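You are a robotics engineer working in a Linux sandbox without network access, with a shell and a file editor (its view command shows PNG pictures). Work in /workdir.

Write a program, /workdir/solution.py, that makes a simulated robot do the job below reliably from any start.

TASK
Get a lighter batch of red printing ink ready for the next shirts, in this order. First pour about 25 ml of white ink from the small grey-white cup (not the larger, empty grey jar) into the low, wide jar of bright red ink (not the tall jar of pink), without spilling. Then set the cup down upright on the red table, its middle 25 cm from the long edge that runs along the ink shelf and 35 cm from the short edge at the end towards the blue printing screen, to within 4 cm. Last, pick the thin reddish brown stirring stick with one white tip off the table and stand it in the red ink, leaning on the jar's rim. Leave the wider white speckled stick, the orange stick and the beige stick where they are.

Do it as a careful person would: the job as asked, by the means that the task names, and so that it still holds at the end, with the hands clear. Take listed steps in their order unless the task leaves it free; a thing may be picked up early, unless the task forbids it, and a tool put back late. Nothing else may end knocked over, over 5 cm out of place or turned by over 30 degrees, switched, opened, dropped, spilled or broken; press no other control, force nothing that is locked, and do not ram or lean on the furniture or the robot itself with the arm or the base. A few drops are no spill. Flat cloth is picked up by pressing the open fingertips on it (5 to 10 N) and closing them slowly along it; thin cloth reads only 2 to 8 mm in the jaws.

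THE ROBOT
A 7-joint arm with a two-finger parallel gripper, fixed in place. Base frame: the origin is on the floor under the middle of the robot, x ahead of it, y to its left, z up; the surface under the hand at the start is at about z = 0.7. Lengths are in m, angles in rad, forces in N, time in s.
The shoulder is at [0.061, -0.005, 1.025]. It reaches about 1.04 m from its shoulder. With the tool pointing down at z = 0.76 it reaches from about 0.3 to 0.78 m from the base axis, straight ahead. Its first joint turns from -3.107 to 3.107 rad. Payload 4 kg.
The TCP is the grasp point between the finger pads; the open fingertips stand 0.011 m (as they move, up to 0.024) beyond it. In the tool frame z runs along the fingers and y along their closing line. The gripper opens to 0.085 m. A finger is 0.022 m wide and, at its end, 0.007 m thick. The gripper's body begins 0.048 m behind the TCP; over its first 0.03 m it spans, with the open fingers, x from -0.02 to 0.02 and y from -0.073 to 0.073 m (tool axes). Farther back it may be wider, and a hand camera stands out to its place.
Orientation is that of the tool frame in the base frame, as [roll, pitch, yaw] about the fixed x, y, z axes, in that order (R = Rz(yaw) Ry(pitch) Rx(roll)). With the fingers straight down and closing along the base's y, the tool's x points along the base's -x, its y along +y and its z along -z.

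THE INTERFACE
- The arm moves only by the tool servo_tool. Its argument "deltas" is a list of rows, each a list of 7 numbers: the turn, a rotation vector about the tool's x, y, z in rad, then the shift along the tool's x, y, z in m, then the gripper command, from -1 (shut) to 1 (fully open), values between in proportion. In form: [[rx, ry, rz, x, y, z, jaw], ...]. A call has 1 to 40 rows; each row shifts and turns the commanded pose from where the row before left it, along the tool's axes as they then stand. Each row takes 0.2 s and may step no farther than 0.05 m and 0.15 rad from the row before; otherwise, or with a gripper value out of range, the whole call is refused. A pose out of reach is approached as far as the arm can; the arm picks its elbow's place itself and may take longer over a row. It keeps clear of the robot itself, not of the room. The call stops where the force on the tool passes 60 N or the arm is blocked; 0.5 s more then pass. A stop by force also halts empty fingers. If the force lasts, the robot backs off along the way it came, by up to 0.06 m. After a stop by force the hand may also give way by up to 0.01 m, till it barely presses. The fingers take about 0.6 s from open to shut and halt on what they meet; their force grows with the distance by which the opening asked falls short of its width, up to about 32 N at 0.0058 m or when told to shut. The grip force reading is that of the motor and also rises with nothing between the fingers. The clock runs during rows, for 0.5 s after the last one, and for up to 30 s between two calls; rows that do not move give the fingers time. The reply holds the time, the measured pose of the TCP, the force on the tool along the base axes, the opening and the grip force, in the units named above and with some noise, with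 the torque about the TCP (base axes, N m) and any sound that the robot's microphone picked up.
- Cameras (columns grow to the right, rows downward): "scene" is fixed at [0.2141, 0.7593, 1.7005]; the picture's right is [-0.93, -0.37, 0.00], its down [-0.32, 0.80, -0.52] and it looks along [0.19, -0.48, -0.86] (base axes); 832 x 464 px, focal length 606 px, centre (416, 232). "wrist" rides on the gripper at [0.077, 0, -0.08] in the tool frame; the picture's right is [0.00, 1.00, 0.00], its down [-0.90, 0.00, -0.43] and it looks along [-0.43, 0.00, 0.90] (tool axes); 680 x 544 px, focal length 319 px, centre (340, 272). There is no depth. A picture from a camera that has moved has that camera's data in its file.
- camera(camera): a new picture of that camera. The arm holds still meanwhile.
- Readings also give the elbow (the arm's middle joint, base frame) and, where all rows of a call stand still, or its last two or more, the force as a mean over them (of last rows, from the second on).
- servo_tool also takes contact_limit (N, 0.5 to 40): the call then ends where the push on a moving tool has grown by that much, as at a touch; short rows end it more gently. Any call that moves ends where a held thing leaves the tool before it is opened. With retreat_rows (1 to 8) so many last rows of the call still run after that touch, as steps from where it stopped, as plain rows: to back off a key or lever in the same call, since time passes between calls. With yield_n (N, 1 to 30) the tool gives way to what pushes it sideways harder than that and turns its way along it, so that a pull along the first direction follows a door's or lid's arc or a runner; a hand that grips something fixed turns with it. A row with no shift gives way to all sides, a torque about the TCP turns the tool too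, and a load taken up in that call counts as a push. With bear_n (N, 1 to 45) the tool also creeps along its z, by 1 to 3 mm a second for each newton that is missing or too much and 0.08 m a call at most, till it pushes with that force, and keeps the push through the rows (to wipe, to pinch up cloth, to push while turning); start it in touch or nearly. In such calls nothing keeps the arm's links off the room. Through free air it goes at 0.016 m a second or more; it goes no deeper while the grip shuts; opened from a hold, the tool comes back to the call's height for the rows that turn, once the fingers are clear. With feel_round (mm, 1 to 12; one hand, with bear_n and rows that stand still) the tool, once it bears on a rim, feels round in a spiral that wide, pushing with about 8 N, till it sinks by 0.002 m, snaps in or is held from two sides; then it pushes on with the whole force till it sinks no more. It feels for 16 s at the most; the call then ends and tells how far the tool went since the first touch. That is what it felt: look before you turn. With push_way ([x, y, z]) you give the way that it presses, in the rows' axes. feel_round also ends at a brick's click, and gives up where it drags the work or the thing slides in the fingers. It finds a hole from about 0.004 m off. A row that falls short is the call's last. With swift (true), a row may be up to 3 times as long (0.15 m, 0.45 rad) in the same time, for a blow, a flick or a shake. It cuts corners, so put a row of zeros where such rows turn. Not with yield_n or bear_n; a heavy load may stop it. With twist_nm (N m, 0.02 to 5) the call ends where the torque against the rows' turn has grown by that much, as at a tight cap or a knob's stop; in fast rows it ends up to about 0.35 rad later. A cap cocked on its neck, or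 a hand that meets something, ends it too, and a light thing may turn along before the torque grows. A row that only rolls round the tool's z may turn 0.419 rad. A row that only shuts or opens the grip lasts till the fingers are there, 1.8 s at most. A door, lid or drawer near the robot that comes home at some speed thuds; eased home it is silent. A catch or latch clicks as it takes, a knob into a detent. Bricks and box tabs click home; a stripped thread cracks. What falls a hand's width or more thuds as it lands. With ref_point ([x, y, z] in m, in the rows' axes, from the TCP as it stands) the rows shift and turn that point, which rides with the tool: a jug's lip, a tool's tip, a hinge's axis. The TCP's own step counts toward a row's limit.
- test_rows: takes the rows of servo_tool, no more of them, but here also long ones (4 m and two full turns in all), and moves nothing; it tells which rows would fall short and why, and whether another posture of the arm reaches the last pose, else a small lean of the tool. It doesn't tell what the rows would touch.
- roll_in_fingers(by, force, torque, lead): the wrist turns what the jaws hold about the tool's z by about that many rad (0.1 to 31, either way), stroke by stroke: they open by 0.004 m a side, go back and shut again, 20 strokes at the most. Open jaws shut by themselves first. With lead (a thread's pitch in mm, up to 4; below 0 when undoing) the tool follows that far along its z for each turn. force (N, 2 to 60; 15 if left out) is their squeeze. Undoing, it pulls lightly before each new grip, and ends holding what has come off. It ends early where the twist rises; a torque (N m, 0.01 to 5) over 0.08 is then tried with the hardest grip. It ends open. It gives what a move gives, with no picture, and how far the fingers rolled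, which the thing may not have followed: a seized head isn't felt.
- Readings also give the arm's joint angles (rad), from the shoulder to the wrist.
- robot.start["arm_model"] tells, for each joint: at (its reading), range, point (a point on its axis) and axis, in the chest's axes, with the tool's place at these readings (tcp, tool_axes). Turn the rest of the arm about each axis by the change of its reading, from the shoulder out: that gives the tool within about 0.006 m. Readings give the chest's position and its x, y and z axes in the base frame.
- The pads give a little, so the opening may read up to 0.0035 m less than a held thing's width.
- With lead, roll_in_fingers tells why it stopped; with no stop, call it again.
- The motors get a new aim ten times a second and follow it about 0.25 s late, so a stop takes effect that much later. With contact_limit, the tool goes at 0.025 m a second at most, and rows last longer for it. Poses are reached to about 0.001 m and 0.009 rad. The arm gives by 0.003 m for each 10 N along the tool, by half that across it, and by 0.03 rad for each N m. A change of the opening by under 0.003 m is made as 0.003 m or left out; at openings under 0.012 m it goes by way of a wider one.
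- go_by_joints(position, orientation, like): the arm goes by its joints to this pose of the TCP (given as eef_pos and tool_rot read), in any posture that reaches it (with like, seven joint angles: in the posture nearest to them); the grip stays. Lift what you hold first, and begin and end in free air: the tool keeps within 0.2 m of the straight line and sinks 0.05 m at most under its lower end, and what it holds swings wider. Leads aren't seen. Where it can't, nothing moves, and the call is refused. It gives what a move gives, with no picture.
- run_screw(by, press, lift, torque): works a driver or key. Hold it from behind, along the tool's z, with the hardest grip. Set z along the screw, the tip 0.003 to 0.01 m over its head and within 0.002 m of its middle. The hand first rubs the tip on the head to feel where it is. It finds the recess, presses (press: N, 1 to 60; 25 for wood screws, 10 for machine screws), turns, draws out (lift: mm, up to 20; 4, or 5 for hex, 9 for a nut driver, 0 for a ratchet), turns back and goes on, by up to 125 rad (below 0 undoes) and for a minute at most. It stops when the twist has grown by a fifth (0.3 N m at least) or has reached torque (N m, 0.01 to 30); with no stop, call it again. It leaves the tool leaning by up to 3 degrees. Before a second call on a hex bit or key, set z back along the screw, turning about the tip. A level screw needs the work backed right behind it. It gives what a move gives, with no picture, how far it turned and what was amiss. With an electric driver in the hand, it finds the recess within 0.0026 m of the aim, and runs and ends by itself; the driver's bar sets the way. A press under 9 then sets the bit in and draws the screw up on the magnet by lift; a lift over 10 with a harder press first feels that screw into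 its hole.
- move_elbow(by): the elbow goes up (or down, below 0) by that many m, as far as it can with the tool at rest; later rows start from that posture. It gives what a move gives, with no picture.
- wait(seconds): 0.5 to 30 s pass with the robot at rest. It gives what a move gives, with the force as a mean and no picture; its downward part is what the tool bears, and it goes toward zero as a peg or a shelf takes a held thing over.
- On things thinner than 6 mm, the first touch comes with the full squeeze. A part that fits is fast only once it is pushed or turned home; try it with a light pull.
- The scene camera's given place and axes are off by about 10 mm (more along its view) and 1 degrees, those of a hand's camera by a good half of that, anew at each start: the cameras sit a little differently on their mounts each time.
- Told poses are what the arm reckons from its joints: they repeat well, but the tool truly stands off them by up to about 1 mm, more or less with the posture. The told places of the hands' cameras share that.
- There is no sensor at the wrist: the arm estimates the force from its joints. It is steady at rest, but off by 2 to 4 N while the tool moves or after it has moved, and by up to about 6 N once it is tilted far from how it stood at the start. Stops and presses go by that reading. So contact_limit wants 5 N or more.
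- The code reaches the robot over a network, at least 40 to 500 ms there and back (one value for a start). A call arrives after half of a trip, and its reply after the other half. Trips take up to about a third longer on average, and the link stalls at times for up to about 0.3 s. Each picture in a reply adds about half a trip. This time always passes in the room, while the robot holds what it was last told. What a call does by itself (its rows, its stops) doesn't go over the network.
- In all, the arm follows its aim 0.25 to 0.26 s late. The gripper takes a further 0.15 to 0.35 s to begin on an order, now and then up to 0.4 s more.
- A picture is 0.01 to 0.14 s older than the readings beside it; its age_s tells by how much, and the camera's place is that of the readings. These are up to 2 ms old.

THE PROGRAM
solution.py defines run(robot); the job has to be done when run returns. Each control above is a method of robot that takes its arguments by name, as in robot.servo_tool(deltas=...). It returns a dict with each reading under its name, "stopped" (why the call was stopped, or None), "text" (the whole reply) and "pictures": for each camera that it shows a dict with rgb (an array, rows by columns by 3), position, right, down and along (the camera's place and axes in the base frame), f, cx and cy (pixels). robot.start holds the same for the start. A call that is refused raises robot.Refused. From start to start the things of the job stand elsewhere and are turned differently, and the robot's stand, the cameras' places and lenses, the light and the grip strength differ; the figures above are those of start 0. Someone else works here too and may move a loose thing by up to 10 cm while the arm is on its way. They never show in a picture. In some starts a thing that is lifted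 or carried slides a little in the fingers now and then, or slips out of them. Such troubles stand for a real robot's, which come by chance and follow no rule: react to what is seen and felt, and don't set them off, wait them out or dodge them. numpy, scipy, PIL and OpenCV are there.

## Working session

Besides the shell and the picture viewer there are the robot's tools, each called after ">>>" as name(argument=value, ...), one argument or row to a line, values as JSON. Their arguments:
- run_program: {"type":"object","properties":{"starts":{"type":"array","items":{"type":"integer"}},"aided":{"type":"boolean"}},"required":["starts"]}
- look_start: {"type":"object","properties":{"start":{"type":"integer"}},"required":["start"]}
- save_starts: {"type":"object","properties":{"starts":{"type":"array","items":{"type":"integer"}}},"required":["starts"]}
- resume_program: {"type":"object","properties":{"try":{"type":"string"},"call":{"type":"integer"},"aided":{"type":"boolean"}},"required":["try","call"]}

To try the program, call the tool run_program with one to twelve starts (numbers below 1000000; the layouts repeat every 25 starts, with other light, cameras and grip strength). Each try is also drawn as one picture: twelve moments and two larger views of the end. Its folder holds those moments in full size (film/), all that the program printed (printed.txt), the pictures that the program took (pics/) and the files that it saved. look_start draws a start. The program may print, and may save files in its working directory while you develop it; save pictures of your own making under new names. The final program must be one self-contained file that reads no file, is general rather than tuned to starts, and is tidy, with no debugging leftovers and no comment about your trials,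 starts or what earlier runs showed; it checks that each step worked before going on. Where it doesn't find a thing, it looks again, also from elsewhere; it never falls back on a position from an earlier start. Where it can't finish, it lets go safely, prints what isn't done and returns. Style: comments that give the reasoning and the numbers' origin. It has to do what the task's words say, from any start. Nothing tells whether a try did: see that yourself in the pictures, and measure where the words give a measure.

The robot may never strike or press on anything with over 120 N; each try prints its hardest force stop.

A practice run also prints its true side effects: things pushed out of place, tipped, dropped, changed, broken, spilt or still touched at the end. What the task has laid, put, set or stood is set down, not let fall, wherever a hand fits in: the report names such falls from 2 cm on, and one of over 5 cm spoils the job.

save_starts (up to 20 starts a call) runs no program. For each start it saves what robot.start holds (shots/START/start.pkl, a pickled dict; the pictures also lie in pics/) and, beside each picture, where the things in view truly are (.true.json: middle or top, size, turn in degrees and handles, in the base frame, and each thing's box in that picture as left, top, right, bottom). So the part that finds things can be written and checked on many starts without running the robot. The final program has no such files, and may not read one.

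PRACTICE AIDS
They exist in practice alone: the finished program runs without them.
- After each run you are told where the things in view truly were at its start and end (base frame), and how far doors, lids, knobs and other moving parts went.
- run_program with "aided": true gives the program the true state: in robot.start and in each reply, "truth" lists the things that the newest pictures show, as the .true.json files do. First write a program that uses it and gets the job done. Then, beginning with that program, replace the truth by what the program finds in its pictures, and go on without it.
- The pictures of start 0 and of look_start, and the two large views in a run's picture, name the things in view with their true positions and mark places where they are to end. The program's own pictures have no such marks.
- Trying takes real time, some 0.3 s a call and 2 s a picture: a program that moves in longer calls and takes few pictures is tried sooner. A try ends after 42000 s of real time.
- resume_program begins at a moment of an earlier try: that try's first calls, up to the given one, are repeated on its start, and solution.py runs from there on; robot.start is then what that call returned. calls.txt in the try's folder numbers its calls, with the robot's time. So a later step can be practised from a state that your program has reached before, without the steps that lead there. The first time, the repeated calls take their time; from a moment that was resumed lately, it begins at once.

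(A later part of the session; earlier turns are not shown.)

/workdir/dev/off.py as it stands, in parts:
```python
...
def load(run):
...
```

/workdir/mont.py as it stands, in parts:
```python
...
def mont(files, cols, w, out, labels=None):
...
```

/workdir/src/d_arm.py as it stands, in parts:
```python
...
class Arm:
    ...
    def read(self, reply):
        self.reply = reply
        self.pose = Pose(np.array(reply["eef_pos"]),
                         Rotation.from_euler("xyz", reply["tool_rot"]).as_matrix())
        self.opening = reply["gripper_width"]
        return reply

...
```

```bash
cd /workdir && cat src/a_*.py src/c_sense.py
```

```text
"""Pour 25 ml of white ink into the red ink, set the cup down, stand the stick in the jar.

All things are found with the hand camera. Its mounting error is solved for from several
views of the two rims, because the open jaws clear the cup by only 2 mm a side.
Lengths are in m, in the base frame, unless a name or comment says otherwise.
"""
from collections import namedtuple
from functools import cached_property

import cv2
import numpy as np
from scipy import ndimage
from scipy.optimize import least_squares
from scipy.spatial.transform import Rotation

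rad = np.radians
UP = np.array([0.0, 0.0, 1.0])

# From the task's words.
TABLE_Z = 0.70
DOSE_ML = 25.0
FROM_SHELF_EDGE = 0.25
FROM_SCREEN_EDGE = 0.35

# The things' own measures: outer radius of the rim and its height over the table.
Vessel = namedtuple("Vessel", "name radius height")
CUP = Vessel("cup", 0.041, 0.094)
JAR = Vessel("red jar", 0.057, 0.085)
CUP_BORE = 0.0385          # inner radius
JAR_BORE = 0.053           # inner radius at the rim
JAR_FLOOR = 0.004          # inner floor over the table
CUP_DEPTH = 0.09           # inner floor under the rim
STICK_LENGTH = 0.215
STICK_TIP = 0.085          # length of its white part
STICK_WIDTH = 0.011
STICK_THICKNESS = 0.004
TABLE_TRIM = 0.012         # pale metal strip round the red top
TABLE_HANDLE = 0.013       # the carrying handle widens the outline at a short edge

Pose = namedtuple("Pose", "place axes")      # axes: a frame's x, y and z as columns


class Retry(Exception):
    """A step went wrong in a way that a fresh look and another go may mend."""


class GiveUp(Exception):
    """A step cannot be finished; the message says why."""


def unit(vector):
    return vector / np.linalg.norm(vector)


def heading(angle):
    """Level unit vectors at these angles from the base's x."""
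    return np.stack([np.cos(angle), np.sin(angle), np.zeros_like(angle, float)], -1)


def bearing(vector):
    return np.arctan2(vector[1], vector[0])


def wrap(angle):
    return (angle + np.pi) % (2 * np.pi) - np.pi


def at_height(point, z):
    return np.array([point[0], point[1], z])


def level_distance(a, b):
    return np.hypot(a[0] - b[0], a[1] - b[1])


def tool_axes(way, lean):
    """Tool axes with the camera's side towards `way`, the fingers swung that way by `lean`."""
    x = np.cos(lean) * heading(way) + np.sin(lean) * UP
    z = np.sin(lean) * heading(way) - np.cos(lean) * UP
    return np.column_stack([x, np.cross(z, x), z])


def turn(rotation_vector):
    return Rotation.from_rotvec(rotation_vector).as_matrix()


def tipped(towards, angle):
    """The turn that tips an upright thing over towards this bearing."""
    return turn(angle * heading(towards + np.pi / 2))


def shifted(pose, shift):
    return Pose(pose.place + shift, pose.axes)


def raised(pose, z):
    return Pose(at_height(pose.place, max(pose.place[2], z)), pose.axes)


def relative(pose, frame):
    """`pose` as seen from `frame`."""
    return Pose((pose.place - frame.place) @ frame.axes, frame.axes.T @ pose.axes)


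def between(poses, step, angle):
    """The path through these poses, after the first, in steps of at most this length and angle."""
    path = []
    for start, end in zip(poses, poses[1:]):
        shift = end.place - start.place
        twist = Rotation.from_matrix(end.axes @ start.axes.T).as_rotvec()
        count = int(max(np.linalg.norm(shift) / step, np.linalg.norm(twist) / angle) - 1e-6) + 1
        path += [Pose(start.place + share * shift, turn(share * twist) @ start.axes)
                 for share in np.arange(1, count + 1) / count]
    return path


# ---------------------------------------------------------------- the inks

def ink_in_cup(view, rim):
    """The ml of ink in the upright cup under the camera; None if unclear. The ink meets the
    wall in a thin dark line, a circle whose size in the picture gives its depth."""
    outward = heading(rad(np.arange(0, 360, 4.0)))
    image = np.log(cv2.GaussianBlur(view.rgb.mean(-1), (0, 0), 1) + 20)

    def edge_strength(depth):
        middles = level_grid(rim, 0.01, 0.0005, rim[2] - depth).reshape(-1, 1, 3)
        rise = (view.sample(image, middles + (CUP_BORE + 0.0007) * outward)
                - view.sample(image, middles + (CUP_BORE - 0.0007) * outward))
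        score = np.tanh(rise / 0.1).mean(1)
        return score.max(), middles[score.argmax(), 0]

    _, middle = max(map(edge_strength, np.arange(0.015, CUP_DEPTH, 0.001)), key=lambda e: e[0])
    points = middle + (CUP_BORE + np.linspace(-0.0015, 0.0015, 31))[:, None] * outward[:, None]
    pixels, _ = strongest_fall(view, -image, points)

    def misses(c):
        return np.linalg.norm((view.cast(pixels, c[2]) - c)[:, :2], axis=1) - CUP_BORE

    middle = least_squares(misses, middle, loss="cauchy", f_scale=0.0002, x_scale=0.001).x
    if np.mean(abs(misses(middle)) < 0.0004) < 0.45:
        return None
    return 1e6 * np.pi * CUP_BORE ** 2 * (CUP_DEPTH - rim[2] + middle[2])


def brim_tilt(ml):
    """The tilt at which this much of a runny liquid would just reach the cup's lip."""
    across = np.linspace(-CUP_BORE, CUP_BORE, 201)
    tilts = rad(np.arange(89, 0, -0.5))
    depths = np.maximum(CUP_DEPTH - np.outer(np.tan(tilts), CUP_BORE - across), 0)
    volumes = depths @ (2 * np.sqrt(CUP_BORE ** 2 - across ** 2)) * (across[1] - across[0])
    return np.interp(ml, volumes * 1e6, tilts)


def ink_over_lip(view, cup, rim):
    """How far white ink bulges out of the tipped cup's round outline, which shows sharply
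    against the red jar. A dry lip gives under 0.5 mm, a running one over 2 mm."""
    outward = heading(bearing(-UP @ cup.axes) + rad(np.arange(-25, 26, 1.0))) @ cup.axes.T
    step = 0.0002
    points = cup.place + (CUP.radius + np.arange(-0.008, 0.008, step))[:, None] * outward[:, None]
    behind = view.cast(view.project(points[:, 40]), rim[2])
    before_jar = np.linalg.norm(behind - rim, axis=-1) < JAR.radius - 0.002
    if before_jar.sum() < 15:
        raise Retry("the cup's lip is not over the red jar")
    return np.ptp((view.sample(view.tints[0], points) < 0.7).sum(1)[before_jar]) * step


def jar_match(view, rim):
    """How well the jar's mouth fits this place, where too little of it is in sight for a circle:
    the share of ink red just inside the rim, less that just outside. The table is less red."""
    outward = heading(rad(np.arange(0, 360, 3.0)))
    rings = rim + np.array([JAR_BORE - 0.005, JAR.radius + 0.008])[:, None, None] * outward
    seen = view.sees(rings)
    inside, outside = ((view.sample(view.tints[0], rings) > 1.3) & seen).sum(1) / (seen.sum(1) + 1)
    return inside - outside


# ---------------------------------------------------------------- the stick

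def strip_contrast(view, starts, ends):
    """For each strip from start to end, how much more green it reflects than its two sides
    (a log ratio), and its redness. The reddish brown wood is twice as green as the table."""
    starts, ends = np.atleast_2d(starts, ends)
    points = starts[:, None] + np.linspace(0, 1, 25)[:, None] * (ends - starts)[:, None]
    across = np.cross(ends - starts, UP)[:, None]
    across *= STICK_WIDTH / np.linalg.norm(across, axis=-1, keepdims=True)
    green = np.log(cv2.GaussianBlur(view.rgb[..., 1], (0, 0), 0.7) + 10)
    left, inner_left, inner_right, right = (view.sample(green, points + share * across)
                                            for share in (-0.85, -0.2, 0.2, 0.85))
    contrast = np.minimum(inner_left, inner_right) - np.maximum(left, right)
    return (np.median(contrast * view.sees(points), axis=1),
            np.median(view.sample(view.tints[0], points), axis=1))


def looks_brown(contrast, redness):
    return (contrast > 0.12) & (redness > 0.3) & (redness < 1.1)


def find_stick(view, middle, half, axes=np.eye(3)):
    """The stick lying on the table, as a frame at the end of its white tip with x pointing out
    of that end; None if unseen. The speckled stick is twice as wide and has no brown part."""
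    cell, top = 0.001, TABLE_Z + STICK_THICKNESS
    grid = level_grid(middle, half, cell, top, axes)
    green = view.sample(view.rgb[..., 1], grid)
    pale = (green > 120) & (view.sample(view.tints[0], grid) < 0.22) & view.sees(grid)
    labels, _ = ndimage.label(pale)
    for label, box in enumerate(ndimage.find_objects(labels), 1):
        points = grid[box][labels[box] == label]
        if not 0.5 < len(points) * cell ** 2 / (STICK_TIP * STICK_WIDTH) < 1.5:
            continue
        centre = points.mean(0)
        line = np.linalg.eigh(np.cov(points.T))[1][:, -1]
        if abs(np.ptp(points @ line) - STICK_TIP) > 0.012:
            continue
        for way in (bearing(line), bearing(-line)):
            tip = centre + np.ptp(points @ line) / 2 * heading(way)
            # The brown part has to carry on behind the white; it also sharpens the direction.
            ways = way + rad(np.arange(-4, 4.1, 0.25))
            contrast, redness = strip_contrast(view, centre - 0.05 * heading(ways),
                                               centre - 0.14 * heading(ways))
            if looks_brown(contrast, redness).any():
                way = np.average(ways, weights=np.maximum(contrast - contrast.max() / 2, 0))
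                return Pose(at_height(tip, TABLE_Z), turn(way * UP))
    return None


def stick_lies_at(view, stick):
    """Whether the stick lies within about 7 mm of this frame, judged by the piece that the
    camera sees from just over the grip: where the brown wood turns white."""
    ahead = stick.axes[:, 0]
    marks = (stick.place - STICK_TIP * ahead + STICK_THICKNESS * UP
             + np.linspace(-0.005, 0.005, 11)[:, None] * stick.axes[:, 1])
    brown = looks_brown(*strip_contrast(view, marks - 0.003 * ahead, marks - 0.011 * ahead))
    contrast, redness = strip_contrast(view, marks + 0.003 * ahead, marks + 0.011 * ahead)
    return bool((brown & (contrast > 0.5) & (redness < 0.22)).any())


def stick_leans_in(view, rim, way):
    """Whether the stick, its foot towards `way`, covers the jar's red wall and goes on over the
    rim. Outside it may be brighter or darker than what lies under it."""
    side, skew = (a.ravel() for a in np.meshgrid(way + np.pi + rad(np.arange(-30, 31, 1.0)),
                                                 rad(np.arange(-30, 31, 2.0))))
    rest = rim + JAR_BORE * heading(side) + STICK_THICKNESS * UP
    rising = np.cos(STICK_SLOPE) * heading(side + skew) + np.sin(STICK_SLOPE) * UP
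    on_wall = strip_contrast(view, rest - 0.008 * rising, rest + 0.002 * rising)
    contrast, redness = strip_contrast(view, rest + 0.005 * rising, rest + 0.06 * rising)
    return bool((looks_brown(*on_wall) & looks_brown(abs(contrast), redness)).any())


# ---------------------------------------------------------------- free space

class Room:
    """How far points are from the things on the table. A spot is free if some picture shows
    the red top behind it."""

    CELL = 0.01
    TALLEST = 0.25

    def __init__(self, table, views, left_out):
        flat = level_grid(table.middle, table.half + 0.15, self.CELL, TABLE_Z, table.axes)
        levels = np.arange(45)
        spots = flat.reshape(-1, 1, 3) + self.CELL * levels[:, None] * UP
        free = np.tile(levels * self.CELL >= self.TALLEST, (len(spots), 1))
        for view in views:
            red = cv2.medianBlur((view.table_mask() > 0).astype(np.uint8), 5)
            margin = view.sample(cv2.distanceTransform(red, cv2.DIST_L2, 3), spots)
            place, axes = view.pose()
            free |= margin * ((spots - place) @ axes[:, 2]) / view.focal > self.CELL / 2
        taken = ~free.reshape(*flat.shape[:2], -1)
        for middle, radius in left_out:
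            taken[np.linalg.norm((flat - middle)[..., :2], axis=-1) < radius + 0.02] = False
        offsets = (flat - table.middle) @ table.axes.T
        taken &= (abs(offsets) < table.half - 0.02).all(-1)[..., None]

        # No picture clears the space right over a thing's middle, so each thing gets the
        # height of the lowest quarter of its columns. Jars widen by a cell on the way up.
        columns = np.logical_and.accumulate(taken, axis=2).sum(2)
        things, count = ndimage.label(ndimage.binary_opening(columns > 0, disk(2)))
        tops = np.array([0] + [np.percentile(columns[things == n], 25) for n in range(1, count + 1)])
        solid = levels < ndimage.grey_dilation(tops[things], size=3)[..., None]

        # Sticks lean up to 7 cm out of jars; they hang together with them, lower than 15 cm.
        tall = solid[..., 8]
        near = ndimage.binary_dilation(tall, disk(7))[..., None] & (levels > 5) & (levels < 15)
        solid = ndimage.binary_propagation(solid & tall[..., None], np.ones((3, 3, 3)), taken & near) | solid
        solid[offsets[..., 1] > table.half[1]] = True        # the shelf's side
        self.distance = ndimage.distance_transform_edt(~solid) * self.CELL
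        self.corner, self.axes = flat[0, 0], np.vstack([table.axes, UP])

    def gap(self, points):
        cells = (points - self.corner) @ self.axes.T / self.CELL
        return ndimage.map_coordinates(self.distance, np.moveaxis(cells, -1, 0), order=1,
                                       mode="nearest")


def vessel_gap(points, vessel, rim):
    beside = np.linalg.norm((points - rim)[..., :2], axis=-1) - vessel.radius
    return np.hypot(np.maximum(beside, 0), np.maximum(points[..., 2] - rim[2], 0))
```

```bash
cd /workdir && cat src/d_arm.py dev/wrap.py dev/x_dose.py dev/off.py dev/ed.py dev/cuplevel.py
```

```text
# ---------------------------------------------------------------- the arm

# The hand, its camera and the wrist as balls (x, y, z, radius) in the tool's frame.
HAND = np.array(
    [(x, side * y, z, r) for side in (-1, 1) for x, y, z, r in (
        (0, 0.047, 0, 0.013), (0, 0.048, -0.018, 0.014), (0, 0.054, -0.04, 0.02),
        (0, 0.05, -0.065, 0.025), (0.058, 0.028, -0.16, 0.03))]
    + [(0, 0, -0.08, 0.036), (0, 0, -0.115, 0.042), (0.08, 0, -0.09, 0.033), (0.055, 0, -0.125, 0.03)]
    + [(0, 0, z, 0.05) for z in (-0.16, -0.21, -0.26, -0.31)])
CAMERA = np.array([0.077, 0, -0.08])
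CAMERA_LEAN = rad(25.5)        # the camera looks straight down when the tool leans by this much
FULL_OPENING = 0.085


class Arm:
    """Moves the tool along poses of the base frame, and takes the hand's pictures."""

    def __init__(self, robot):
        self.robot = robot
        self.jaw = 1.0
        self.mount = np.zeros(6)
        self.read(robot.start)
        model, chest = robot.start["arm_model"], np.array(robot.start["chest position"])
        points = np.array(model["point"])
        self.shoulder = chest + points[1]
        self.hand_length = np.linalg.norm(points[5] - model["tcp"])

    def read(self, reply):
        self.reply = reply
        self.pose = Pose(np.array(reply["eef_pos"]),
                         Rotation.from_euler("xyz", reply["tool_rot"]).as_matrix())
        self.opening = reply["gripper_width"]
        return reply

    def rows(self, poses, step, angle, start=None):
        """Rows through these poses, from the measured pose unless `start` tells the commanded one."""
        path = [start or self.pose] + between([start or self.pose, *poses], step, angle)
        steps = [relative(end, start) for start, end in zip(path, path[1:])]
        return [[*Rotation.from_matrix(s.axes).as_rotvec().tolist(), *s.place.tolist(), self.jaw]
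                for s in steps]

    def run_rows(self, rows, **options):
        """Why the rows ended early; None if they all ran."""
        for first in range(0, len(rows), 40):
            reply = self.read(self.robot.servo_tool(deltas=rows[first:first + 40], **options))
            if reply["stopped"] or "out of reach" in reply["text"]:
                return reply["stopped"] or "out of reach"
        return None

    def move(self, poses, step=0.02, angle=0.1, start=None):
        """Move through free air; a row of 0.2 s covers `step` and `angle` at the most."""
        reason = self.run_rows(self.rows(poses, step, angle, start))
        if reason:
            raise Retry(f"the arm did not get there ({reason})")

    def feel(self, poses, force=10, step=0.005):
        """Move slowly, and stop at a touch; True if there was one. The force reading wanders
        by up to 4 N while the arm moves, so the limit has to lie above that."""
        reason = self.run_rows(self.rows(poses, step, 0.05), contact_limit=force)
        if reason and "force" not in reason:
            raise Retry(f"the arm did not get there ({reason})")
        return bool(reason)

    def rise(self, z):
        """Straight up to this height, or as far as the arm reaches."""
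        if self.pose.place[2] < z - 0.005:
            self.run_rows(self.rows([raised(self.pose, z)], 0.02, 0.1))

    def reaches(self, poses):
        rows = self.rows(poses, 1.0, 0.6)
        try:
            return "every row is in reach" in self.robot.test_rows(deltas=rows)["text"]
        except self.robot.Refused:
            return False

    def stretch(self, poses):
        """How far the wrist leaves the range in which the elbow is comfortably bent."""
        spans = np.array([np.linalg.norm(p.place - self.hand_length * p.axes[:, 2] - self.shoulder)
                          for p in poses])
        return max(0, spans.max() - 0.66, 0.33 - spans.min())

    def sweep(self, start, end):
        """Poses from `start` to `end` on an arc round the base. The hand turns so that its
        camera passes on the far side, because the last joint's stop lies on the near side."""
        azimuths = np.array([bearing(start.place), bearing(end.place)])
        azimuths[1] = azimuths[0] + wrap(azimuths[1] - azimuths[0])
        ways = np.array([bearing(pose.axes[:, 1]) + np.pi / 2 for pose in (start, end)])
        wound = np.array([np.clip(self.reply["joint angles"][6], -1, 1), 0])
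        swing = np.diff(azimuths + wound + wrap(ways - azimuths - wound))[0]
        around = azimuths[1] - azimuths[0]
        unswung = Pose(turn(-around * UP) @ end.place, turn(-swing * UP) @ end.axes)
        rest = Rotation.from_matrix(unswung.axes @ start.axes.T).as_rotvec()
        count = int(max(abs(swing), abs(around), np.linalg.norm(rest)) / 0.5) + 1
        return [Pose(turn(s * around * UP) @ (start.place + s * (unswung.place - start.place)),
                     turn(s * swing * UP) @ turn(s * rest) @ start.axes)
                for s in np.arange(count + 1) / count]

    def jump(self, pose):
        """Go to `pose` by the joints, with the elbow up and the wrist unwound; False if the arm
        cannot. The tool may sink by 5 cm on the way, so this is for high over the table."""
        azimuth = bearing(pose.place)
        like = [azimuth, 0.3, 0, 1.5, 0, 1.1, wrap(bearing(pose.axes[:, 1]) + np.pi / 2 - azimuth)]
        try:
            reply = self.robot.go_by_joints(
                position=pose.place.tolist(), like=np.array(like).tolist(),
                orientation=Rotation.from_matrix(pose.axes).as_euler("xyz").tolist())
        except self.robot.Refused:
            return False
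        return not self.read(reply)["stopped"]

    def grip(self, opening):
        self.jaw = 2 * opening / FULL_OPENING - 1
        self.run_rows([[0] * 6 + [self.jaw]])
        self.wait(0.5)

    def wait(self, seconds):
        return self.read(self.robot.wait(seconds=seconds))

    def view(self, picture):
        view = View(picture, self.mount)
        hide_hand(view, *self.pose, self.opening)
        return view

    def look(self):
        return self.view(self.robot.camera(camera="wrist")["pictures"]["wrist"])


# ================= development only
import pickle, time, traceback, sys
TRACE = open('trace.txt', 'w')
class Rec:
    def __init__(s, robot):
        s._r = robot; s.start = robot.start; s.Refused = robot.Refused; s.log = [('start', robot.start)]; s.t = 0
    def __getattr__(s, name):
        f = getattr(s._r, name)
        def call(**kw):
            st = [x.name for x in traceback.extract_stack()[:-1] if x.name not in ('call', 'run', 'do', '<module>', 'wrapped', 'run_rows')]
            tag = '/'.join(st[-4:])
            try: d = f(**kw)
            except s._r.Refused as e:
                print('REFUSED', name, tag, str(e)[:200], file=TRACE); raise
            s.t = d.get('t', s.t)
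            if name == 'test_rows':
                if 'every row' not in d['text']: print('  test_rows:', d['text'][:160].replace('\n', ' '), file=TRACE)
            else:
                d = dict(d); d['call'] = (name, kw); s.log.append((tag, d))
            if d.get('stopped'): print(f'[{s.t}] stop in {tag}:', d['stopped'][:60], d.get('eef_pos'), file=TRACE)
            if 'sound' in d.get('text', '').lower(): print(f'[{s.t}] SOUND', tag, [l for l in d['text'].split('\n') if 'sound' in l.lower()])
            return d
        return call
def trace(cls, name, show):
    f = getattr(cls, name)
    def wrapped(self, *a, **k):
        t0 = time.process_time(); r = f(self, *a, **k)
        try: print(f'[{self.robot.t}] {name}:', show(self, r, *a, **k), file=TRACE, flush=True)
        except Exception as e: print('trace failed', name, repr(e))
        return r
    setattr(cls, name, wrapped)
mm = lambda v: np.round(np.array(v, float) * 1e3, 1).tolist()
def true_of(job, name):
    for _, d in reversed(job.robot.log):
        for t in d.get('truth') or []:
            if t['name'] == name and not (name == 'stirring stick' and abs(t['size'][2] - 0.215) > 0.001): return t
TN = {CUP: 'white mixing cup', JAR: 'red ink jar'}
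def err(job, v):
    t = true_of(job, TN[v]); return mm(job.rims[v] - [*t['centre'][:2], 0.7 + v.height]) if t else mm(job.rims[v])
trace(Job, 'calibrate', lambda j, r: ('mount', mm(j.arm.mount[:3]), np.round(np.degrees(j.arm.mount[3:]), 2).tolist(), err(j, CUP), err(j, JAR)))
def spot_show(j, r):
    tb = true_of(j, 'folding table')
    if not tb: return mm(j.spot)
    y = rad(tb['yaw']); o = j.spot - tb['top']
    return 'uv', mm([o @ heading(y), o @ heading(y + np.pi / 2)]), 'half', mm(j.table.half)
trace(Job, 'find_spot', spot_show)
trace(Job, 'see', lambda j, r, v, view: (v.name, None if r is None else mm(r), err(j, v)))
trace(Job, 'search', lambda j, r, v, views: (v.name, r, err(j, v) if r else None))
def choose_show(j, r, options, what, but=None):
    lab = r[1]; lab = lab if isinstance(lab, tuple) else (lab,)
    az = bearing(r[0][1].place)
    return what, [round(np.degrees(l)) if np.ndim(l) == 0 else mm(l - j.spot) for l in lab if l is not None], 'az', round(np.degrees(az)), 'room', mm(j.clearance(r[0], but)), 'stretch', mm(j.arm.stretch(r[0]))
trace(Job, 'choose', choose_show)
def cup_show(j, r):
    p = j.load_pose(); t = true_of(j, TN[CUP])
    return 'hold', mm(j.hold.place), 'fill', round(j.fill), 'w', j.arm.opening, j.arm.reply['gripper_force'], t and (mm(p.place - 0.047 * p.axes[:, 2] - t['centre']), t['tilt'])
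trace(Job, 'check_cup', cup_show)
def stick_show(j, r, *a):
    t = true_of(j, 'stirring stick')
    return r and (mm(r.place - 0.1075 * r.axes[:, 0] - (t['centre'] if t else 0)), round(float(np.degrees(bearing(r.axes[:, 0]))), 1), t and t['yaw'])
trace(Job, 'search_stick', stick_show)
trace(Job, 'ink_runs', lambda j, r: (round(float(np.degrees(j.cup_tilt())), 2), r, j.arm.opening, (true_of(j, TN[CUP]) or {}).get('tilt')))
trace(Job, 'start_flow', lambda j, r, *a: round(float(np.degrees(r)), 2))
_lip, _match = ink_over_lip, jar_match
def ink_over_lip(*a):
    r = _lip(*a); print('   lip', round(r * 1e3, 1), end='', file=TRACE); return r
def jar_match(*a):
    r = _match(*a); print('   match', round(r, 2), end='', file=TRACE); return r
_ink = ink_in_cup
def ink_in_cup(view, rim):
    r = _ink(view, rim); print('   ink_in_cup', r and round(r, 1), file=TRACE); return r
_run = run
def run(robot):
    rec = Rec(robot)
    try: _run(rec)
    except Exception: traceback.print_exc(file=sys.stdout)
    finally:
        print('end at', rec.t, 'calls', len(rec.log), 'low elbow', min(d['elbow'][2] for _, d in rec.log if 'elbow' in d)); pickle.dump(rec.log, open('log.pkl', 'wb'))

LIP_AHEAD = 0.085
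SIDES = rad([-45, 45])
def _run(robot):
    T0 = time.time(); job = Job(robot); job.attempt(job.survey); job.attempt(job.take_cup); arm = job.arm
    plan = job.reach_jar(); brim = brim_tilt(job.fill); extra = 16 + 8 * ((job.fill * 100) % 1)
    job.tip(plan, rad(40)); job.look(); job.tip(plan, brim + rad(extra)); t0 = robot.t; F = []
    while robot.t < t0 + 8:
        arm.run_rows([[0] * 6 + [arm.jaw]] * 2); F.append((round(robot.t - t0, 1), arm.reply['mean force'][2])); job.look()
    print('fill', round(job.fill, 1), 'brim', round(np.degrees(brim), 1), 'tilt', round(np.degrees(job.cup_tilt()), 1), 'true', true_of(job, TN[CUP])['tilt'], 'grip', arm.reply['gripper_force'],
          'F', ' '.join(f'{t}:{round(100 * (f - F[0][1]))}' for t, f in F))
    job.tip(plan, 0)
    for k in range(2): arm.wait(2.5); job.check_cup()
    print('real', round(time.time() - T0))
import pickle,sys,time,glob,os
exec(''.join(open(f).read() for f in sorted(glob.glob('/workdir/src/*.py'))),globals())
def load(run):
    L=pickle.load(open(f'/workdir/runs/{run}/log.pkl','rb')); m=np.zeros(6); V=[]; S=[]; last=None
    for t,d in L:
        if 'eef_pos' in d: last=d
        for c,p in d.get('pictures',{}).items():
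            v=View(p,m if c=='wrist' else np.zeros(6)); v.tag=t; v.read=last; v.truth=d.get('truth')
            if c=='wrist':
                R=Rotation.from_euler('xyz',last['tool_rot']).as_matrix(); p0=np.array(last['eef_pos']); v.tool=Pose(p0,R)
                hide_hand(v,p0,R,last['gripper_width'])
                V.append(v)
            else: S.append(v)
    return V,S,m
def first_truth(V,S):
    T={}
    for v in S+V:
        for t in v.truth or []: T.setdefault((t['name'],tuple(t.get('size',(0,0,0)))),t)
    D={k[0]:t for k,t in T.items() if k[0]!='stirring stick' or k[1][2]==0.215}
    tb=D['folding table']; y=rad(tb['yaw']); O=np.array(tb['top']); A=np.array([heading(y),heading(y+np.pi/2),UP])
    return T,D,O,A
def calib(V,D,m):
    sight={ves:[r for r in [find_rim(v,ves,at_height(D[n]['centre'],0.7+ves.height),0.03) for v in V[1:10]] if r] for ves,n in ((CUP,'white mixing cup'),(JAR,'red ink jar'))}
    m[:],c,ms=solve_mount(sight); return c
def sub(p,a,b,n=1):
    s=open(p).read(); assert s.count(a)>=1,(p,a); open(p,'w').write(s.replace(a,b) if n==0 else s.replace(a,b,n))
def cut(p,a,b,new):
    s=open(p).read(); i=s.index(a); j=s.index(b,i) if b else len(s); open(p,'w').write(s[:i]+new+s[j:])
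A_,B_,C_,D_,E_=['/workdir/src/'+n for n in ('a_head.py','b_view.py','c_sense.py','d_arm.py','e_job.py')]
def cup_level(view, rim, front, skip=75, full=False):
    outward = heading(front + rad(np.arange(skip, 361 - skip, 3.0)))
    image = np.log(cv2.GaussianBlur(view.rgb.mean(-1), (0, 0), 1) + 20)
    def strength(depth):
        middles = level_grid(rim, 0.008, 0.0005, rim[2] - depth).reshape(-1, 1, 3)
        a,b,c=(view.sample(image, middles + (CUP_BORE + k) * outward) for k in (-0.0012,0,0.0012))
        score = np.tanh((c-b) / 0.05).mean(1)+np.tanh((a-b) / 0.05).mean(1)
        return score.max(), middles[score.argmax(), 0]
    s, middle = max(map(strength, np.arange(0.045, CUP_DEPTH, 0.0005)), key=lambda e: e[0])
    points = middle + (CUP_BORE + np.linspace(-0.0012, 0.0018, 31))[:, None] * outward[:, None]
    pixels, _ = strongest_fall(view, -image, points)
    def misses(c): return np.linalg.norm((view.cast(pixels, c[2]) - c)[:, :2], axis=1) - CUP_BORE
    middle = least_squares(misses, middle, loss="cauchy", f_scale=0.0002, x_scale=0.001).x
    ml=1e6 * np.pi * CUP_BORE ** 2 * (CUP_DEPTH - rim[2] + middle[2])
    return (ml, np.mean(abs(misses(middle)) < 0.0004), s, pixels, middle) if full else ml
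def held_rim(v):
    guess=v.tool.place+0.017*UP
    for drop in (0,0.006,0.012,0.018,-0.005):
        f=trace_rim(v,CUP,guess-drop*UP)
        if f: cam=v.pose()[0]; return cam+(f.middle-cam)*CUP.radius/f.radius
```

```bash
cd /workdir && cat src/b_view.py; ls runs; cat mont.py show.py
```

```text
# ---------------------------------------------------------------- pictures

class View:
    """One picture with its camera. `mount` is the camera's error (shift and turn in its own
    axes); hand views share one array, so a better estimate improves the earlier ones too."""

    def __init__(self, picture, mount):
        self.rgb = np.asarray(picture["rgb"], np.float32)
        self.told_place = np.array(picture["position"], float)
        axes = np.column_stack([picture["right"], picture["down"], picture["along"]])
        self.told_axes = Rotation.from_matrix(axes).as_matrix()
        self.focal = picture["f"]
        self.middle = np.array([picture["cx"], picture["cy"]]) - 0.5
        self.mount = mount
        self.open = np.ones(self.rgb.shape[:2], np.float32)   # 0 where the hand is in the way

    def pose(self, mount=None):
        mount = self.mount if mount is None else mount
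        return (self.told_place + self.told_axes @ mount[:3],
                self.told_axes @ Rotation.from_rotvec(mount[3:]).as_matrix())

    def project(self, points):
        place, axes = self.pose()
        local = (points - place) @ axes
        return self.middle + self.focal * local[..., :2] / np.maximum(local[..., 2:], 1e-3)

    def rays(self, pixels, mount=None):
        place, axes = self.pose(mount)
        flat = (pixels - self.middle) / self.focal
        return place, np.concatenate([flat, np.ones_like(flat[..., :1])], -1) @ axes.T

    def cast(self, pixels, z, mount=None):
        """Where these pixels' rays meet the level plane at height z."""
        place, rays = self.rays(pixels, mount)
        return place + rays * (z - place[2]) / np.minimum(rays[..., 2:], -1e-3)

    def sample(self, image, points):
        """The image at a two-dimensional array of points; 0 outside the picture."""
        pixels = np.clip(self.project(points), -9, 9999).astype(np.float32)
        return cv2.remap(image, pixels, None, cv2.INTER_LINEAR)

    def sees(self, points):
        return self.sample(self.open, points) > 0.99

    def hide(self, points):
        """Mark the outline of these points as covered."""
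        pixels = np.clip(self.project(points), -3000, 3000).astype(np.int32)
        cv2.fillConvexPoly(self.open, cv2.convexHull(pixels), 0)

    @cached_property
    def tints(self):
        """Redness and yellowness as logarithms of colour ratios, which shade leaves alone."""
        red, green, blue = np.log(cv2.GaussianBlur(self.rgb, (0, 0), 0.7) + 1).transpose(2, 0, 1)
        return red - (green + blue) / 2, green - blue

    def table_mask(self):
        # The red top has redness 0.6 to 1.25 (less in glare) and yellowness near 0.13 of that.
        # Red ink is far redder, pink has negative yellowness, wood and orange have much more.
        redness, yellowness = self.tints
        excess = yellowness - 0.13 * redness
        mask = (redness > 0.35) & (redness < 1.45) & (excess > -0.1) & (excess < 0.2)
        return (mask & (self.rgb[..., 0] > 40)).astype(np.float32)


def level_grid(middle, half, cell, z, axes=np.eye(3)):
    """Points of a level grid; its first index runs along axes[0], its second along axes[1]."""
    first, second = (np.arange(-h, h + cell / 2, cell) for h in np.broadcast_to(half, 2))
    return at_height(middle, z) + first[:, None, None] * axes[0] + second[None, :, None] * axes[1]


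def disk(radius):
    return cv2.getStructuringElement(cv2.MORPH_ELLIPSE, (2 * radius + 1, 2 * radius + 1))


def correlate(image, kernel):
    return cv2.filter2D(image.astype(np.float32), -1, kernel.astype(np.float32),
                        borderType=cv2.BORDER_CONSTANT)


# ---------------------------------------------------------------- the table

class Table:
    """The red top as a rectangle. axes[0] runs along it, axes[1] across it away from the robot."""

    def __init__(self, views):
        cell = 0.005
        grid = level_grid(np.zeros(2), 1.3, cell, TABLE_Z)
        red, outline = np.zeros((2, *grid.shape[:2]), bool)
        for view in views:
            # In one picture the trim parts the top from other reddish things, which are
            # narrower than 7 cm or cover less than 20 by 20 cm.
            mask = (view.sample(view.table_mask(), grid) > 0.5).astype(np.uint8)
            labels, _ = ndimage.label(cv2.morphologyEx(mask, cv2.MORPH_OPEN, disk(7)))
            top = (labels > 0) & (np.bincount(labels.ravel())[labels] * cell ** 2 > 0.04)
            red |= top
            outline |= top & ~ndimage.binary_erosion(top) & ndimage.binary_erosion(view.sees(grid), disk(3))
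        if not red.any():
            raise Retry("the red table is not in view")
        points = grid[red]

        def sharpness(angle):
            """Seen along the table's edges, the outline's points pile up."""
            offsets = grid[outline] @ heading(angle + np.array([0, np.pi / 2])).T
            piles = [np.histogram(each, np.arange(-2, 2, 0.001))[0].astype(float) for each in offsets.T]
            return (ndimage.gaussian_filter1d(piles, 4) ** 2).sum()

        def spans(angle):
            low, high = np.percentile(points @ heading(angle + np.array([0, np.pi / 2])).T,
                                      [0.2, 99.8], axis=0)
            return low - TABLE_TRIM, high + TABLE_TRIM

        angle = max(rad(np.arange(0, 90, 0.25)), key=sharpness)
        low, high = spans(angle)
        if (high - low)[1] > (high - low)[0]:
            angle += np.pi / 2
        if points.mean(0) @ heading(angle + np.pi / 2) < 0:
            angle += np.pi
        low, high = spans(angle)
        self.axes = heading(angle + np.array([0, np.pi / 2]))
        self.middle = at_height((low + high) / 2 @ self.axes, TABLE_Z)
        self.half = (high - low) / 2
        self.direction = bearing(np.median(points, axis=0))

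    def point(self, along, across):
        return self.middle + along * self.axes[0] + across * self.axes[1]

    def settle_edge(self, views, axis, side):
        """Move one edge to where red gives way to the pale trim; False if no view shows that."""
        outward, sideways = side * self.axes[axis], self.axes[1 - axis]
        cell, reach = 0.002, 0.12
        grid = level_grid(self.middle + self.half[axis] * outward,
                          (reach, self.half[1 - axis] - 0.06), cell, TABLE_Z, (outward, sideways))
        steps = np.zeros(grid.shape[:2], bool)
        for view in views:
            red = view.sample(view.table_mask(), grid) > 0.5
            pale = view.sees(grid) & (view.sample(view.tints[0], grid) < 0.25)
            green = view.sample(view.rgb[..., 1], grid)
            steps[3:-2] |= red[:-5] & red[2:-3] & ~red[3:-2] & pale[5:] & (green[5:] > 1.3 * green[:-5])
        length = ndimage.maximum_filter1d(steps, 3, axis=0).sum(1) * cell
        if length.max() < 0.15:        # a jar's outline never runs straight for that long
            return False
        shift = length.argmax() * cell - reach + TABLE_TRIM
        self.half[axis] += shift / 2
        self.middle = self.middle + outward * shift / 2
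        return True

    def screen_end(self, views):
        """+1 or -1: the end of axes[0] with the printing screen, a large even patch of sky
        blue (the blue jar is darker, the floor greyer, the rags are ragged); 0 if unseen."""
        best, end = 0, 0
        for view in views:
            redness, yellowness = view.tints
            green = view.rgb[..., 1]
            rough = cv2.blur(abs(green - cv2.GaussianBlur(green, (0, 0), 2)), (7, 7))
            blue = (redness < -0.18) & (redness > -0.8) & (yellowness < -0.08) & (yellowness > -0.4)
            blue = (blue & (green > 70) & (rough < 3)).astype(np.uint8)
            labels, count = ndimage.label(cv2.morphologyEx(blue, cv2.MORPH_OPEN, disk(5)))
            for label in range(1, count + 1):
                pixels = np.argwhere(labels == label)[:, ::-1]
                along = (view.cast(pixels.mean(0), TABLE_Z) - self.middle) @ self.axes[0]
                if len(pixels) > max(best, 600) and abs(along) > self.half[0]:
                    best, end = len(pixels), int(np.sign(along))
        return end


# ---------------------------------------------------------------- rims

def rim_scores(view, vessel, grid, cell):
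    """For each grid point, how well the vessel's mouth fits there (0 to 1), and the share of
    its rim that is in sight. It needs edges along a ring of its radius, and its colour inside."""
    patch = np.log(view.sample(view.rgb, grid) + 30)
    seen = cv2.erode(view.sees(grid).astype(np.uint8), disk(1))
    first, second = (ndimage.gaussian_filter(patch, (1, 1, 0), order=order)
                     for order in ((1, 0, 0), (0, 1, 0)))
    # Doubling the edge's angle makes light-to-dark and dark-to-light count alike.
    twice = ((first + 1j * second) ** 2).sum(-1) / ((first ** 2 + second ** 2).sum(-1) + 0.03 ** 2)
    reach = int(vessel.radius / cell) + 3
    steps = np.arange(-reach, reach + 1) * cell
    offsets = steps[:, None] + 1j * steps[None]
    ring = np.exp(-0.5 * ((abs(offsets) - vessel.radius) / 0.0015) ** 2)
    ring /= ring.sum()
    share = correlate(seen, ring)
    edges = (correlate(twice.real * seen, ring * np.cos(2 * np.angle(offsets)))
             + correlate(twice.imag * seen, ring * np.sin(2 * np.angle(offsets))))

    inside = abs(offsets) < vessel.radius - 0.004

    def part(colour):
        return (correlate(view.sample(colour.astype(np.float32), grid) * seen, inside)
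                / (correlate(seen, inside) + 1))

    redness, yellowness = view.tints
    if vessel is CUP:
        colour = part((abs(redness) < 0.2) & (abs(yellowness) < 0.15) & (view.rgb[..., 1] > 45)) ** 2
    else:
        # Glare and white ink may bleach much of the red ink. The jar's inner wall has a
        # redness over 2.1, which nothing in the pink jar reaches.
        red = yellowness < 0.12
        colour = (np.minimum(part(red & (redness > 1.2)) / 0.35, 1)
                  * np.minimum(0.4 + part(red & (redness > 2.1)) / 0.1, 1))
    return np.clip(edges, 0, 1) / np.maximum(share, 0.5) * colour, share


def rim_candidates(views, vessel, middle, half, axes=np.eye(3)):
    """Likely places of the rim's middle, best first. Only at its true height do views agree."""
    cell = 0.002
    grid = level_grid(middle, np.add(half, vessel.radius), cell, TABLE_Z + vessel.height, axes)
    total, weight = 0, 0.3
    for view in views:
        score, share = rim_scores(view, vessel, grid, cell)
        # Until the camera's mounting error is known, views may disagree by about 1 cm.
        slack = disk(5 if len(views) > 1 else 0)
        total, weight = total + cv2.dilate(score, slack) * (share > 0.6), weight + (share > 0.6)
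    score = cv2.GaussianBlur((total / weight).astype(np.float32), (0, 0), 2 if len(views) > 1 else 0.5)
    peaks = np.argwhere((score == ndimage.maximum_filter(score, 41)) & (score > 0.15))
    return [(score[i, j], grid[i, j]) for i, j in sorted(peaks, key=lambda p: -score[tuple(p)])[:3]]


def rim_contrast(view, vessel):
    """An image in which the rim is brighter than whatever lies behind it."""
    red, green, blue = view.rgb.transpose(2, 0, 1)
    return (green + blue) / 2 if vessel is CUP else red - green / 2


def strongest_fall(view, image, points):
    """Along each row of points, the pixel where the image falls most steeply, and how steeply."""
    fall = -ndimage.gaussian_filter1d(view.sample(image, points), 3, axis=1, order=1)
    index = fall.argmax(1)
    rows = np.arange(len(points))
    return view.project(points[rows, index]), fall[rows, index]


Rim = namedtuple("Rim", "view pixels middle radius")


def trace_rim(view, vessel, guess):
    """Fit the rim's outer edge near `guess`, at its height; None if no clean circle is there."""
    circle = np.array([guess[0], guess[1], vessel.radius])
    for width in (0.006, 0.003):
        middle = at_height(circle, guess[2])
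        outward = heading(rad(np.arange(0, 360, 3.0)))
        # Where the camera looks at the outer wall, the rim has no clean outline.
        outward = outward[outward @ (view.pose()[0] - middle) < vessel.radius + 0.01]
        points = middle + (circle[2] + np.linspace(-width, width, 61))[:, None] * outward[:, None]
        points = points[view.sees(points).all(1)]
        if len(points) < 35:
            return None
        pixels, _ = strongest_fall(view, rim_contrast(view, vessel), points)
        found = view.cast(pixels, guess[2])[:, :2]

        def misses(c):
            return np.append(np.linalg.norm(found - c[:2], axis=1) - c[2], c[2] - vessel.radius)

        circle = least_squares(misses, circle, loss="cauchy", f_scale=0.0005).x
    good = abs(misses(circle)[:-1]) < 0.0008
    if good.mean() < 0.6 or abs(circle[2] / vessel.radius - 1) > 0.1:
        return None
    return Rim(view, pixels[good], at_height(circle, guess[2]), circle[2])


def find_rim(view, vessel, near, half=0.13):
    """The rim within `half` of `near`; the default covers a thing that was moved by 10 cm."""
    for score, place in rim_candidates([view], vessel, near, half):
        rim = trace_rim(view, vessel, at_height(place, near[2])) if score > 0.25 else None
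        if rim:
            return rim
    return None


def solve_mount(sightings):
    """The hand camera's mounting error, from each vessel's rims as seen from several sides.
    Returns it, and for each vessel its rim's middle and the median miss of each sighting."""
    def misses(x):
        return {vessel: [np.linalg.norm((rim.view.cast(rim.pixels, c[2], x[:6]) - c[:3])[:, :2], axis=1) - c[3]
                         for rim in rims]
                for (vessel, rims), c in zip(sightings.items(), x[6:].reshape(-1, 4))}

    start = np.concatenate([np.zeros(6)] + [[*rims[-1].middle[:2], TABLE_Z + vessel.height, vessel.radius]
                                            for vessel, rims in sightings.items()])
    # The told error is some 6 mm and 0.6 degrees; an edge point is good to about 0.4 mm.
    spread = np.array([0.006] * 3 + [0.012] * 3 + [1, 1, 0.0003, 0.001] * len(sightings))
    x = least_squares(lambda x: np.concatenate(sum(misses(x).values(), []) + [0.0004 * (x - start) / spread]),
                      start, loss="soft_l1", f_scale=0.0004, x_scale=0.001).x
    return (x[:6], dict(zip(sightings, x[6:].reshape(-1, 4)[:, :3])),
            {vessel: [np.median(abs(m)) for m in each] for vessel, each in misses(x).items()})


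def hide_hand(view, place, axes, opening):
    """Mark the fingers and the palm in a hand view, from the gripper's told measures."""
    def box(half_x, ys, z):
        return [(x, y, z) for x in (-half_x, half_x) for y in ys]

    tip = 0.026 - 0.15 * opening
    parts = [box(0.023, (-0.075, 0.075), -0.046) + box(0.023, (-0.075, 0.075), -0.06)]
    for side in (-1, 1):
        parts.append(box(0.013, side * (opening / 2 + np.array([-0.002, 0.01])), tip)
                     + box(0.021, side * (opening / 2 + np.array([-0.008, 0.035])), -0.04))
    for part in parts:
        view.hide(place + np.array(part) @ axes.T)


002_start1
003_start0
004_start0
005_start0
006_start0
007_start1
007_start3
007_start4
007_start6
007_start8
007_start9
008_start1
008_start4
008_start6
009_start0
009_start10
009_start11
009_start12
009_start2
009_start3
009_start4
009_start5
009_start6
009_start7
009_start8
009_start9
010_start0
010_start3
010_start4
011_start0
011_start27
011_start3
011_start31
011_start5
011_start7
012_start0
012_start7
013_start27
013_start4
014_start0
014_start26
015_start0
015_start1
016_start0
016_start1
016_start26
016_start27
017_start2
017_start3
017_start4
017_start5
017_start6
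017_start7
017_start8
017_start9
018_start1
018_start3
018_start5
018_start6
018_start8
018_start9
import sys, cv2, numpy as np, json
def mont(files, cols, w, out, labels=None):
    ims=[]
    for i,f in enumerate(files):
        im=cv2.imread(f) if isinstance(f,str) else f
        s=w/im.shape[1]
        im=cv2.resize(im,None,fx=s,fy=s,interpolation=cv2.INTER_AREA if s<1 else cv2.INTER_CUBIC)
        cv2.putText(im,str(labels[i]) if labels is not None else str(i),(5,22),0,0.7,(0,255,255),2)
        ims.append(im)
    h=max(i.shape[0] for i in ims)
    ims=[np.pad(i,((0,h-i.shape[0]),(0,w-i.shape[1]),(0,0))) for i in ims]
    while len(ims)%cols: ims.append(np.zeros_like(ims[0]))
    cv2.imwrite(out,np.vstack([np.hstack(ims[i:i+cols]) for i in range(0,len(ims),cols)]))
import sys,pickle
from mont import *
def show(run,sel=None,cols=5,w=400,out='v/a.png',crop=None):
    L=pickle.load(open(f'runs/{run}/log.pkl','rb'))
    P=[(t,p['rgb'][...,::-1].copy()) for t,d in L for c,p in d.get('pictures',{}).items()]
    idx=list(range(len(P))) if sel is None else sel
    ims=[P[i][1] if crop is None else P[i][1][crop[1]:crop[3],crop[0]:crop[2]].copy() for i in idx]
    mont(ims,cols,w,out,[f'{i} {P[i][0]}' for i in idx])
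```

```bash
cd /workdir && cat > t41.py <<'E'
exec(open('dev/off.py').read())
for r in sorted(glob.glob('runs/01[678]_*')):
    r=r.split('/')[-1]
    try: V,S,m=load(r)
    except Exception as e: print(r,'no log'); continue
    from itertools import groupby
    print(r,[(k,len(list(g))) for k,g in groupby(v.tag for v in V[10:])])
E
python3 t41.py | cut -c1-700
```

```text
016_start0 [('look_at/look_from/look/look', 3), ('<lambda>/confirm/look/look', 2), ('attempt/take_cup/check_cup/look', 2), ('pour/reach_jar/check_cup/look', 1), ('reach_jar/confirm_jar/look/look', 1), ('find_onset/ink_runs/look/look', 8), ('pour/drain/look/look', 5), ('_run_code/_run/check_cup/look', 1)]
016_start1 [('look_at/look_from/look/look', 3), ('<lambda>/confirm/look/look', 2), ('attempt/take_cup/check_cup/look', 2), ('pour/reach_jar/check_cup/look', 1), ('reach_jar/confirm_jar/look/look', 1), ('find_onset/ink_runs/look/look', 7), ('pour/drain/look/look', 6), ('_run_code/_run/check_cup/look', 1)]
016_start26 [('look_at/look_from/look/look', 3), ('<lambda>/confirm/look/look', 2), ('attempt/take_cup/check_cup/look', 2), ('pour/reach_jar/check_cup/look', 1), ('reach_jar/confirm_jar/look/look', 1), ('find_onset/ink_runs/look/look', 1), ('pour/drain/look/look', 6), ('_run_code/_run/check_cup/look', 1)]
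016_start27 [('look_at/look_from/look/look', 3), ('<lambda>/confirm/look/look', 2), ('attempt/take_cup/check_cup/look', 2), ('pour/reach_jar/check_cup/look', 1), ('reach_jar/confirm_jar/look/look', 1), ('find_onset/ink_runs/look/look', 9), ('pour/drain/look/look', 7), ('_run_code/_run/check_cup/look', 1)]
017_start2 [('look_towards/look_from/look/look', 1), ('look_at/look_from/look/look', 3), ('<lambda>/confirm/look/look', 2), ('attempt/take_cup/check_cup/look', 2), ('pour/reach_jar/check_cup/look', 1), ('reach_jar/confirm_jar/look/look', 1), ('start_flow/ink_runs/look/look', 1), ('_run_code/_run/check_cup/look', 1)]
017_start3 [('look_at/look_from/look/look', 3), ('<lambda>/confirm/look/look', 2), ('attempt/take_cup/check_cup/look', 2), ('pour/reach_jar/check_cup/look', 1), ('reach_jar/confirm_jar/look/look', 1), ('start_flow/ink_runs/look/look', 12), ('_run_code/_run/check_cup/look', 1)]
017_start4 [('look_towards/look_from/look/look', 1), ('look_at/look_from/look/look', 3), ('<lambda>/confirm/look/look', 2), ('attempt/take_cup/check_cup/look', 2), ('pour/reach_jar/check_cup/look', 1), ('reach_jar/confirm_jar/look/look', 1), ('start_flow/ink_runs/look/look', 1), ('_run_code/_run/check_cup/look', 1)]
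017_start5 [('look_at/look_from/look/look', 3), ('<lambda>/confirm/look/look', 2), ('attempt/take_cup/check_cup/look', 2), ('pour/reach_jar/check_cup/look', 1), ('reach_jar/confirm_jar/look/look', 1), ('start_flow/ink_runs/look/look', 14), ('_run_code/_run/check_cup/look', 1)]
017_start6 [('look_at/look_from/look/look', 3), ('<lambda>/confirm/look/look', 2), ('attempt/take_cup/check_cup/look', 2), ('pour/reach_jar/check_cup/look', 1), ('reach_jar/confirm_jar/look/look', 1), ('start_flow/ink_runs/look/look', 9), ('_run_code/_run/check_cup/look', 1)]
017_start7 [('look_at/look_from/look/look', 3), ('<lambda>/confirm/look/look', 2), ('attempt/take_cup/check_cup/look', 2), ('pour/reach_jar/check_cup/look', 1), ('reach_jar/confirm_jar/look/look', 1), ('start_flow/ink_runs/look/look', 1), ('_run_code/_run/check_cup/look', 1)]
017_start8 [('look_at/look_from/look/look', 3), ('<lambda>/confirm/look/look', 2), ('attempt/take_cup/check_cup/look', 2), ('pour/reach_jar/check_cup/look', 1), ('reach_jar/confirm_jar/look/look', 1), ('start_flow/ink_runs/look/look', 9), ('_run_code/_run/check_cup/look', 1)]
017_start9 [('look_at/look_from/look/look', 3), ('<lambda>/confirm/look/look', 2), ('attempt/take_cup/check_cup/look', 2), ('pour/reach_jar/check_cup/look', 1), ('reach_jar/confirm_jar/look/look', 1), ('start_flow/ink_runs/look/look', 13), ('_run_code/_run/check_cup/look', 1)]
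018_start1 [('look_at/look_from/look/look', 3), ('take_cup/confirm/look/look', 2), ('attempt/take_cup/check_cup/look', 1), ('look_at/look_from/look/look', 1), ('take_cup/confirm/look/look', 2), ('attempt/take_cup/check_cup/look', 1), ('look_at/look_from/look/look', 1), ('take_cup/confirm/look/look', 2), ('attempt/take_cup/check_cup/look', 2), ('_run/reach_jar/check_cup/look', 1), ('reach_jar/confirm_jar/look/look', 1), ('_run_code/_run/look/look', 7), ('_run_code/_run/check_cup/look', 2)]
018_start3 [('look_at/look_from/look/look', 3), ('take_cup/confirm/look/look', 2), ('attempt/take_cup/check_cup/look', 2), ('_run/reach_jar/check_cup/look', 1), ('reach_jar/confirm_jar/look/look', 1), ('_run_code/_run/look/look', 8), ('_run_code/_run/check_cup/look', 2)]
018_start5 [('look_at/look_from/look/look', 3), ('take_cup/confirm/look/look', 2), ('attempt/take_cup/check_cup/look', 2), ('_run/reach_jar/check_cup/look', 1), ('reach_jar/confirm_jar/look/look', 1), ('_run_code/_run/look/look', 9), ('_run_code/_run/check_cup/look', 2)]
018_start6 [('look_at/look_from/look/look', 3), ('take_cup/confirm/look/look', 2), ('attempt/take_cup/check_cup/look', 2), ('_run/reach_jar/check_cup/look', 1), ('reach_jar/confirm_jar/look/look', 1), ('_run_code/_run/look/look', 7), ('_run_code/_run/check_cup/look', 2)]
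018_start8 [('look_at/look_from/look/look', 3), ('take_cup/confirm/look/look', 2), ('attempt/take_cup/check_cup/look', 2), ('_run/reach_jar/check_cup/look', 1), ('reach_jar/confirm_jar/look/look', 1), ('_run_code/_run/look/look', 6), ('_run_code/_run/check_cup/look', 2)]
018_start9 [('look_at/look_from/look/look', 3), ('take_cup/confirm/look/look', 2), ('attempt/take_cup/check_cup/look', 2), ('_run/reach_jar/check_cup/look', 1), ('reach_jar/confirm_jar/look/look', 1), ('_run_code/_run/look/look', 6), ('_run_code/_run/check_cup/look', 2)]
```

```bash
cd /workdir && cat > t42.py <<'E'
exec(open('dev/off.py').read())
from mont import mont
ims=[];lab=[]
for r in ['018_start1','018_start3','018_start5','018_start9']:
    V,S,m=load(r)
    W=[v for v in V if v.tag=='_run_code/_run/look/look']
    for k in (0,1,len(W)-1):
        v=W[k]; ims.append(v.rgb[...,::-1].astype(np.uint8).copy())
        t=[t for t in v.truth if t['name']=='white mixing cup']
        lab.append(f"{r} {k} {t[0]['tilt'] if t else None}")
mont(ims,3,600,'v/a.png',lab)
E
python3 t42.py
```

```text
(no output)
```

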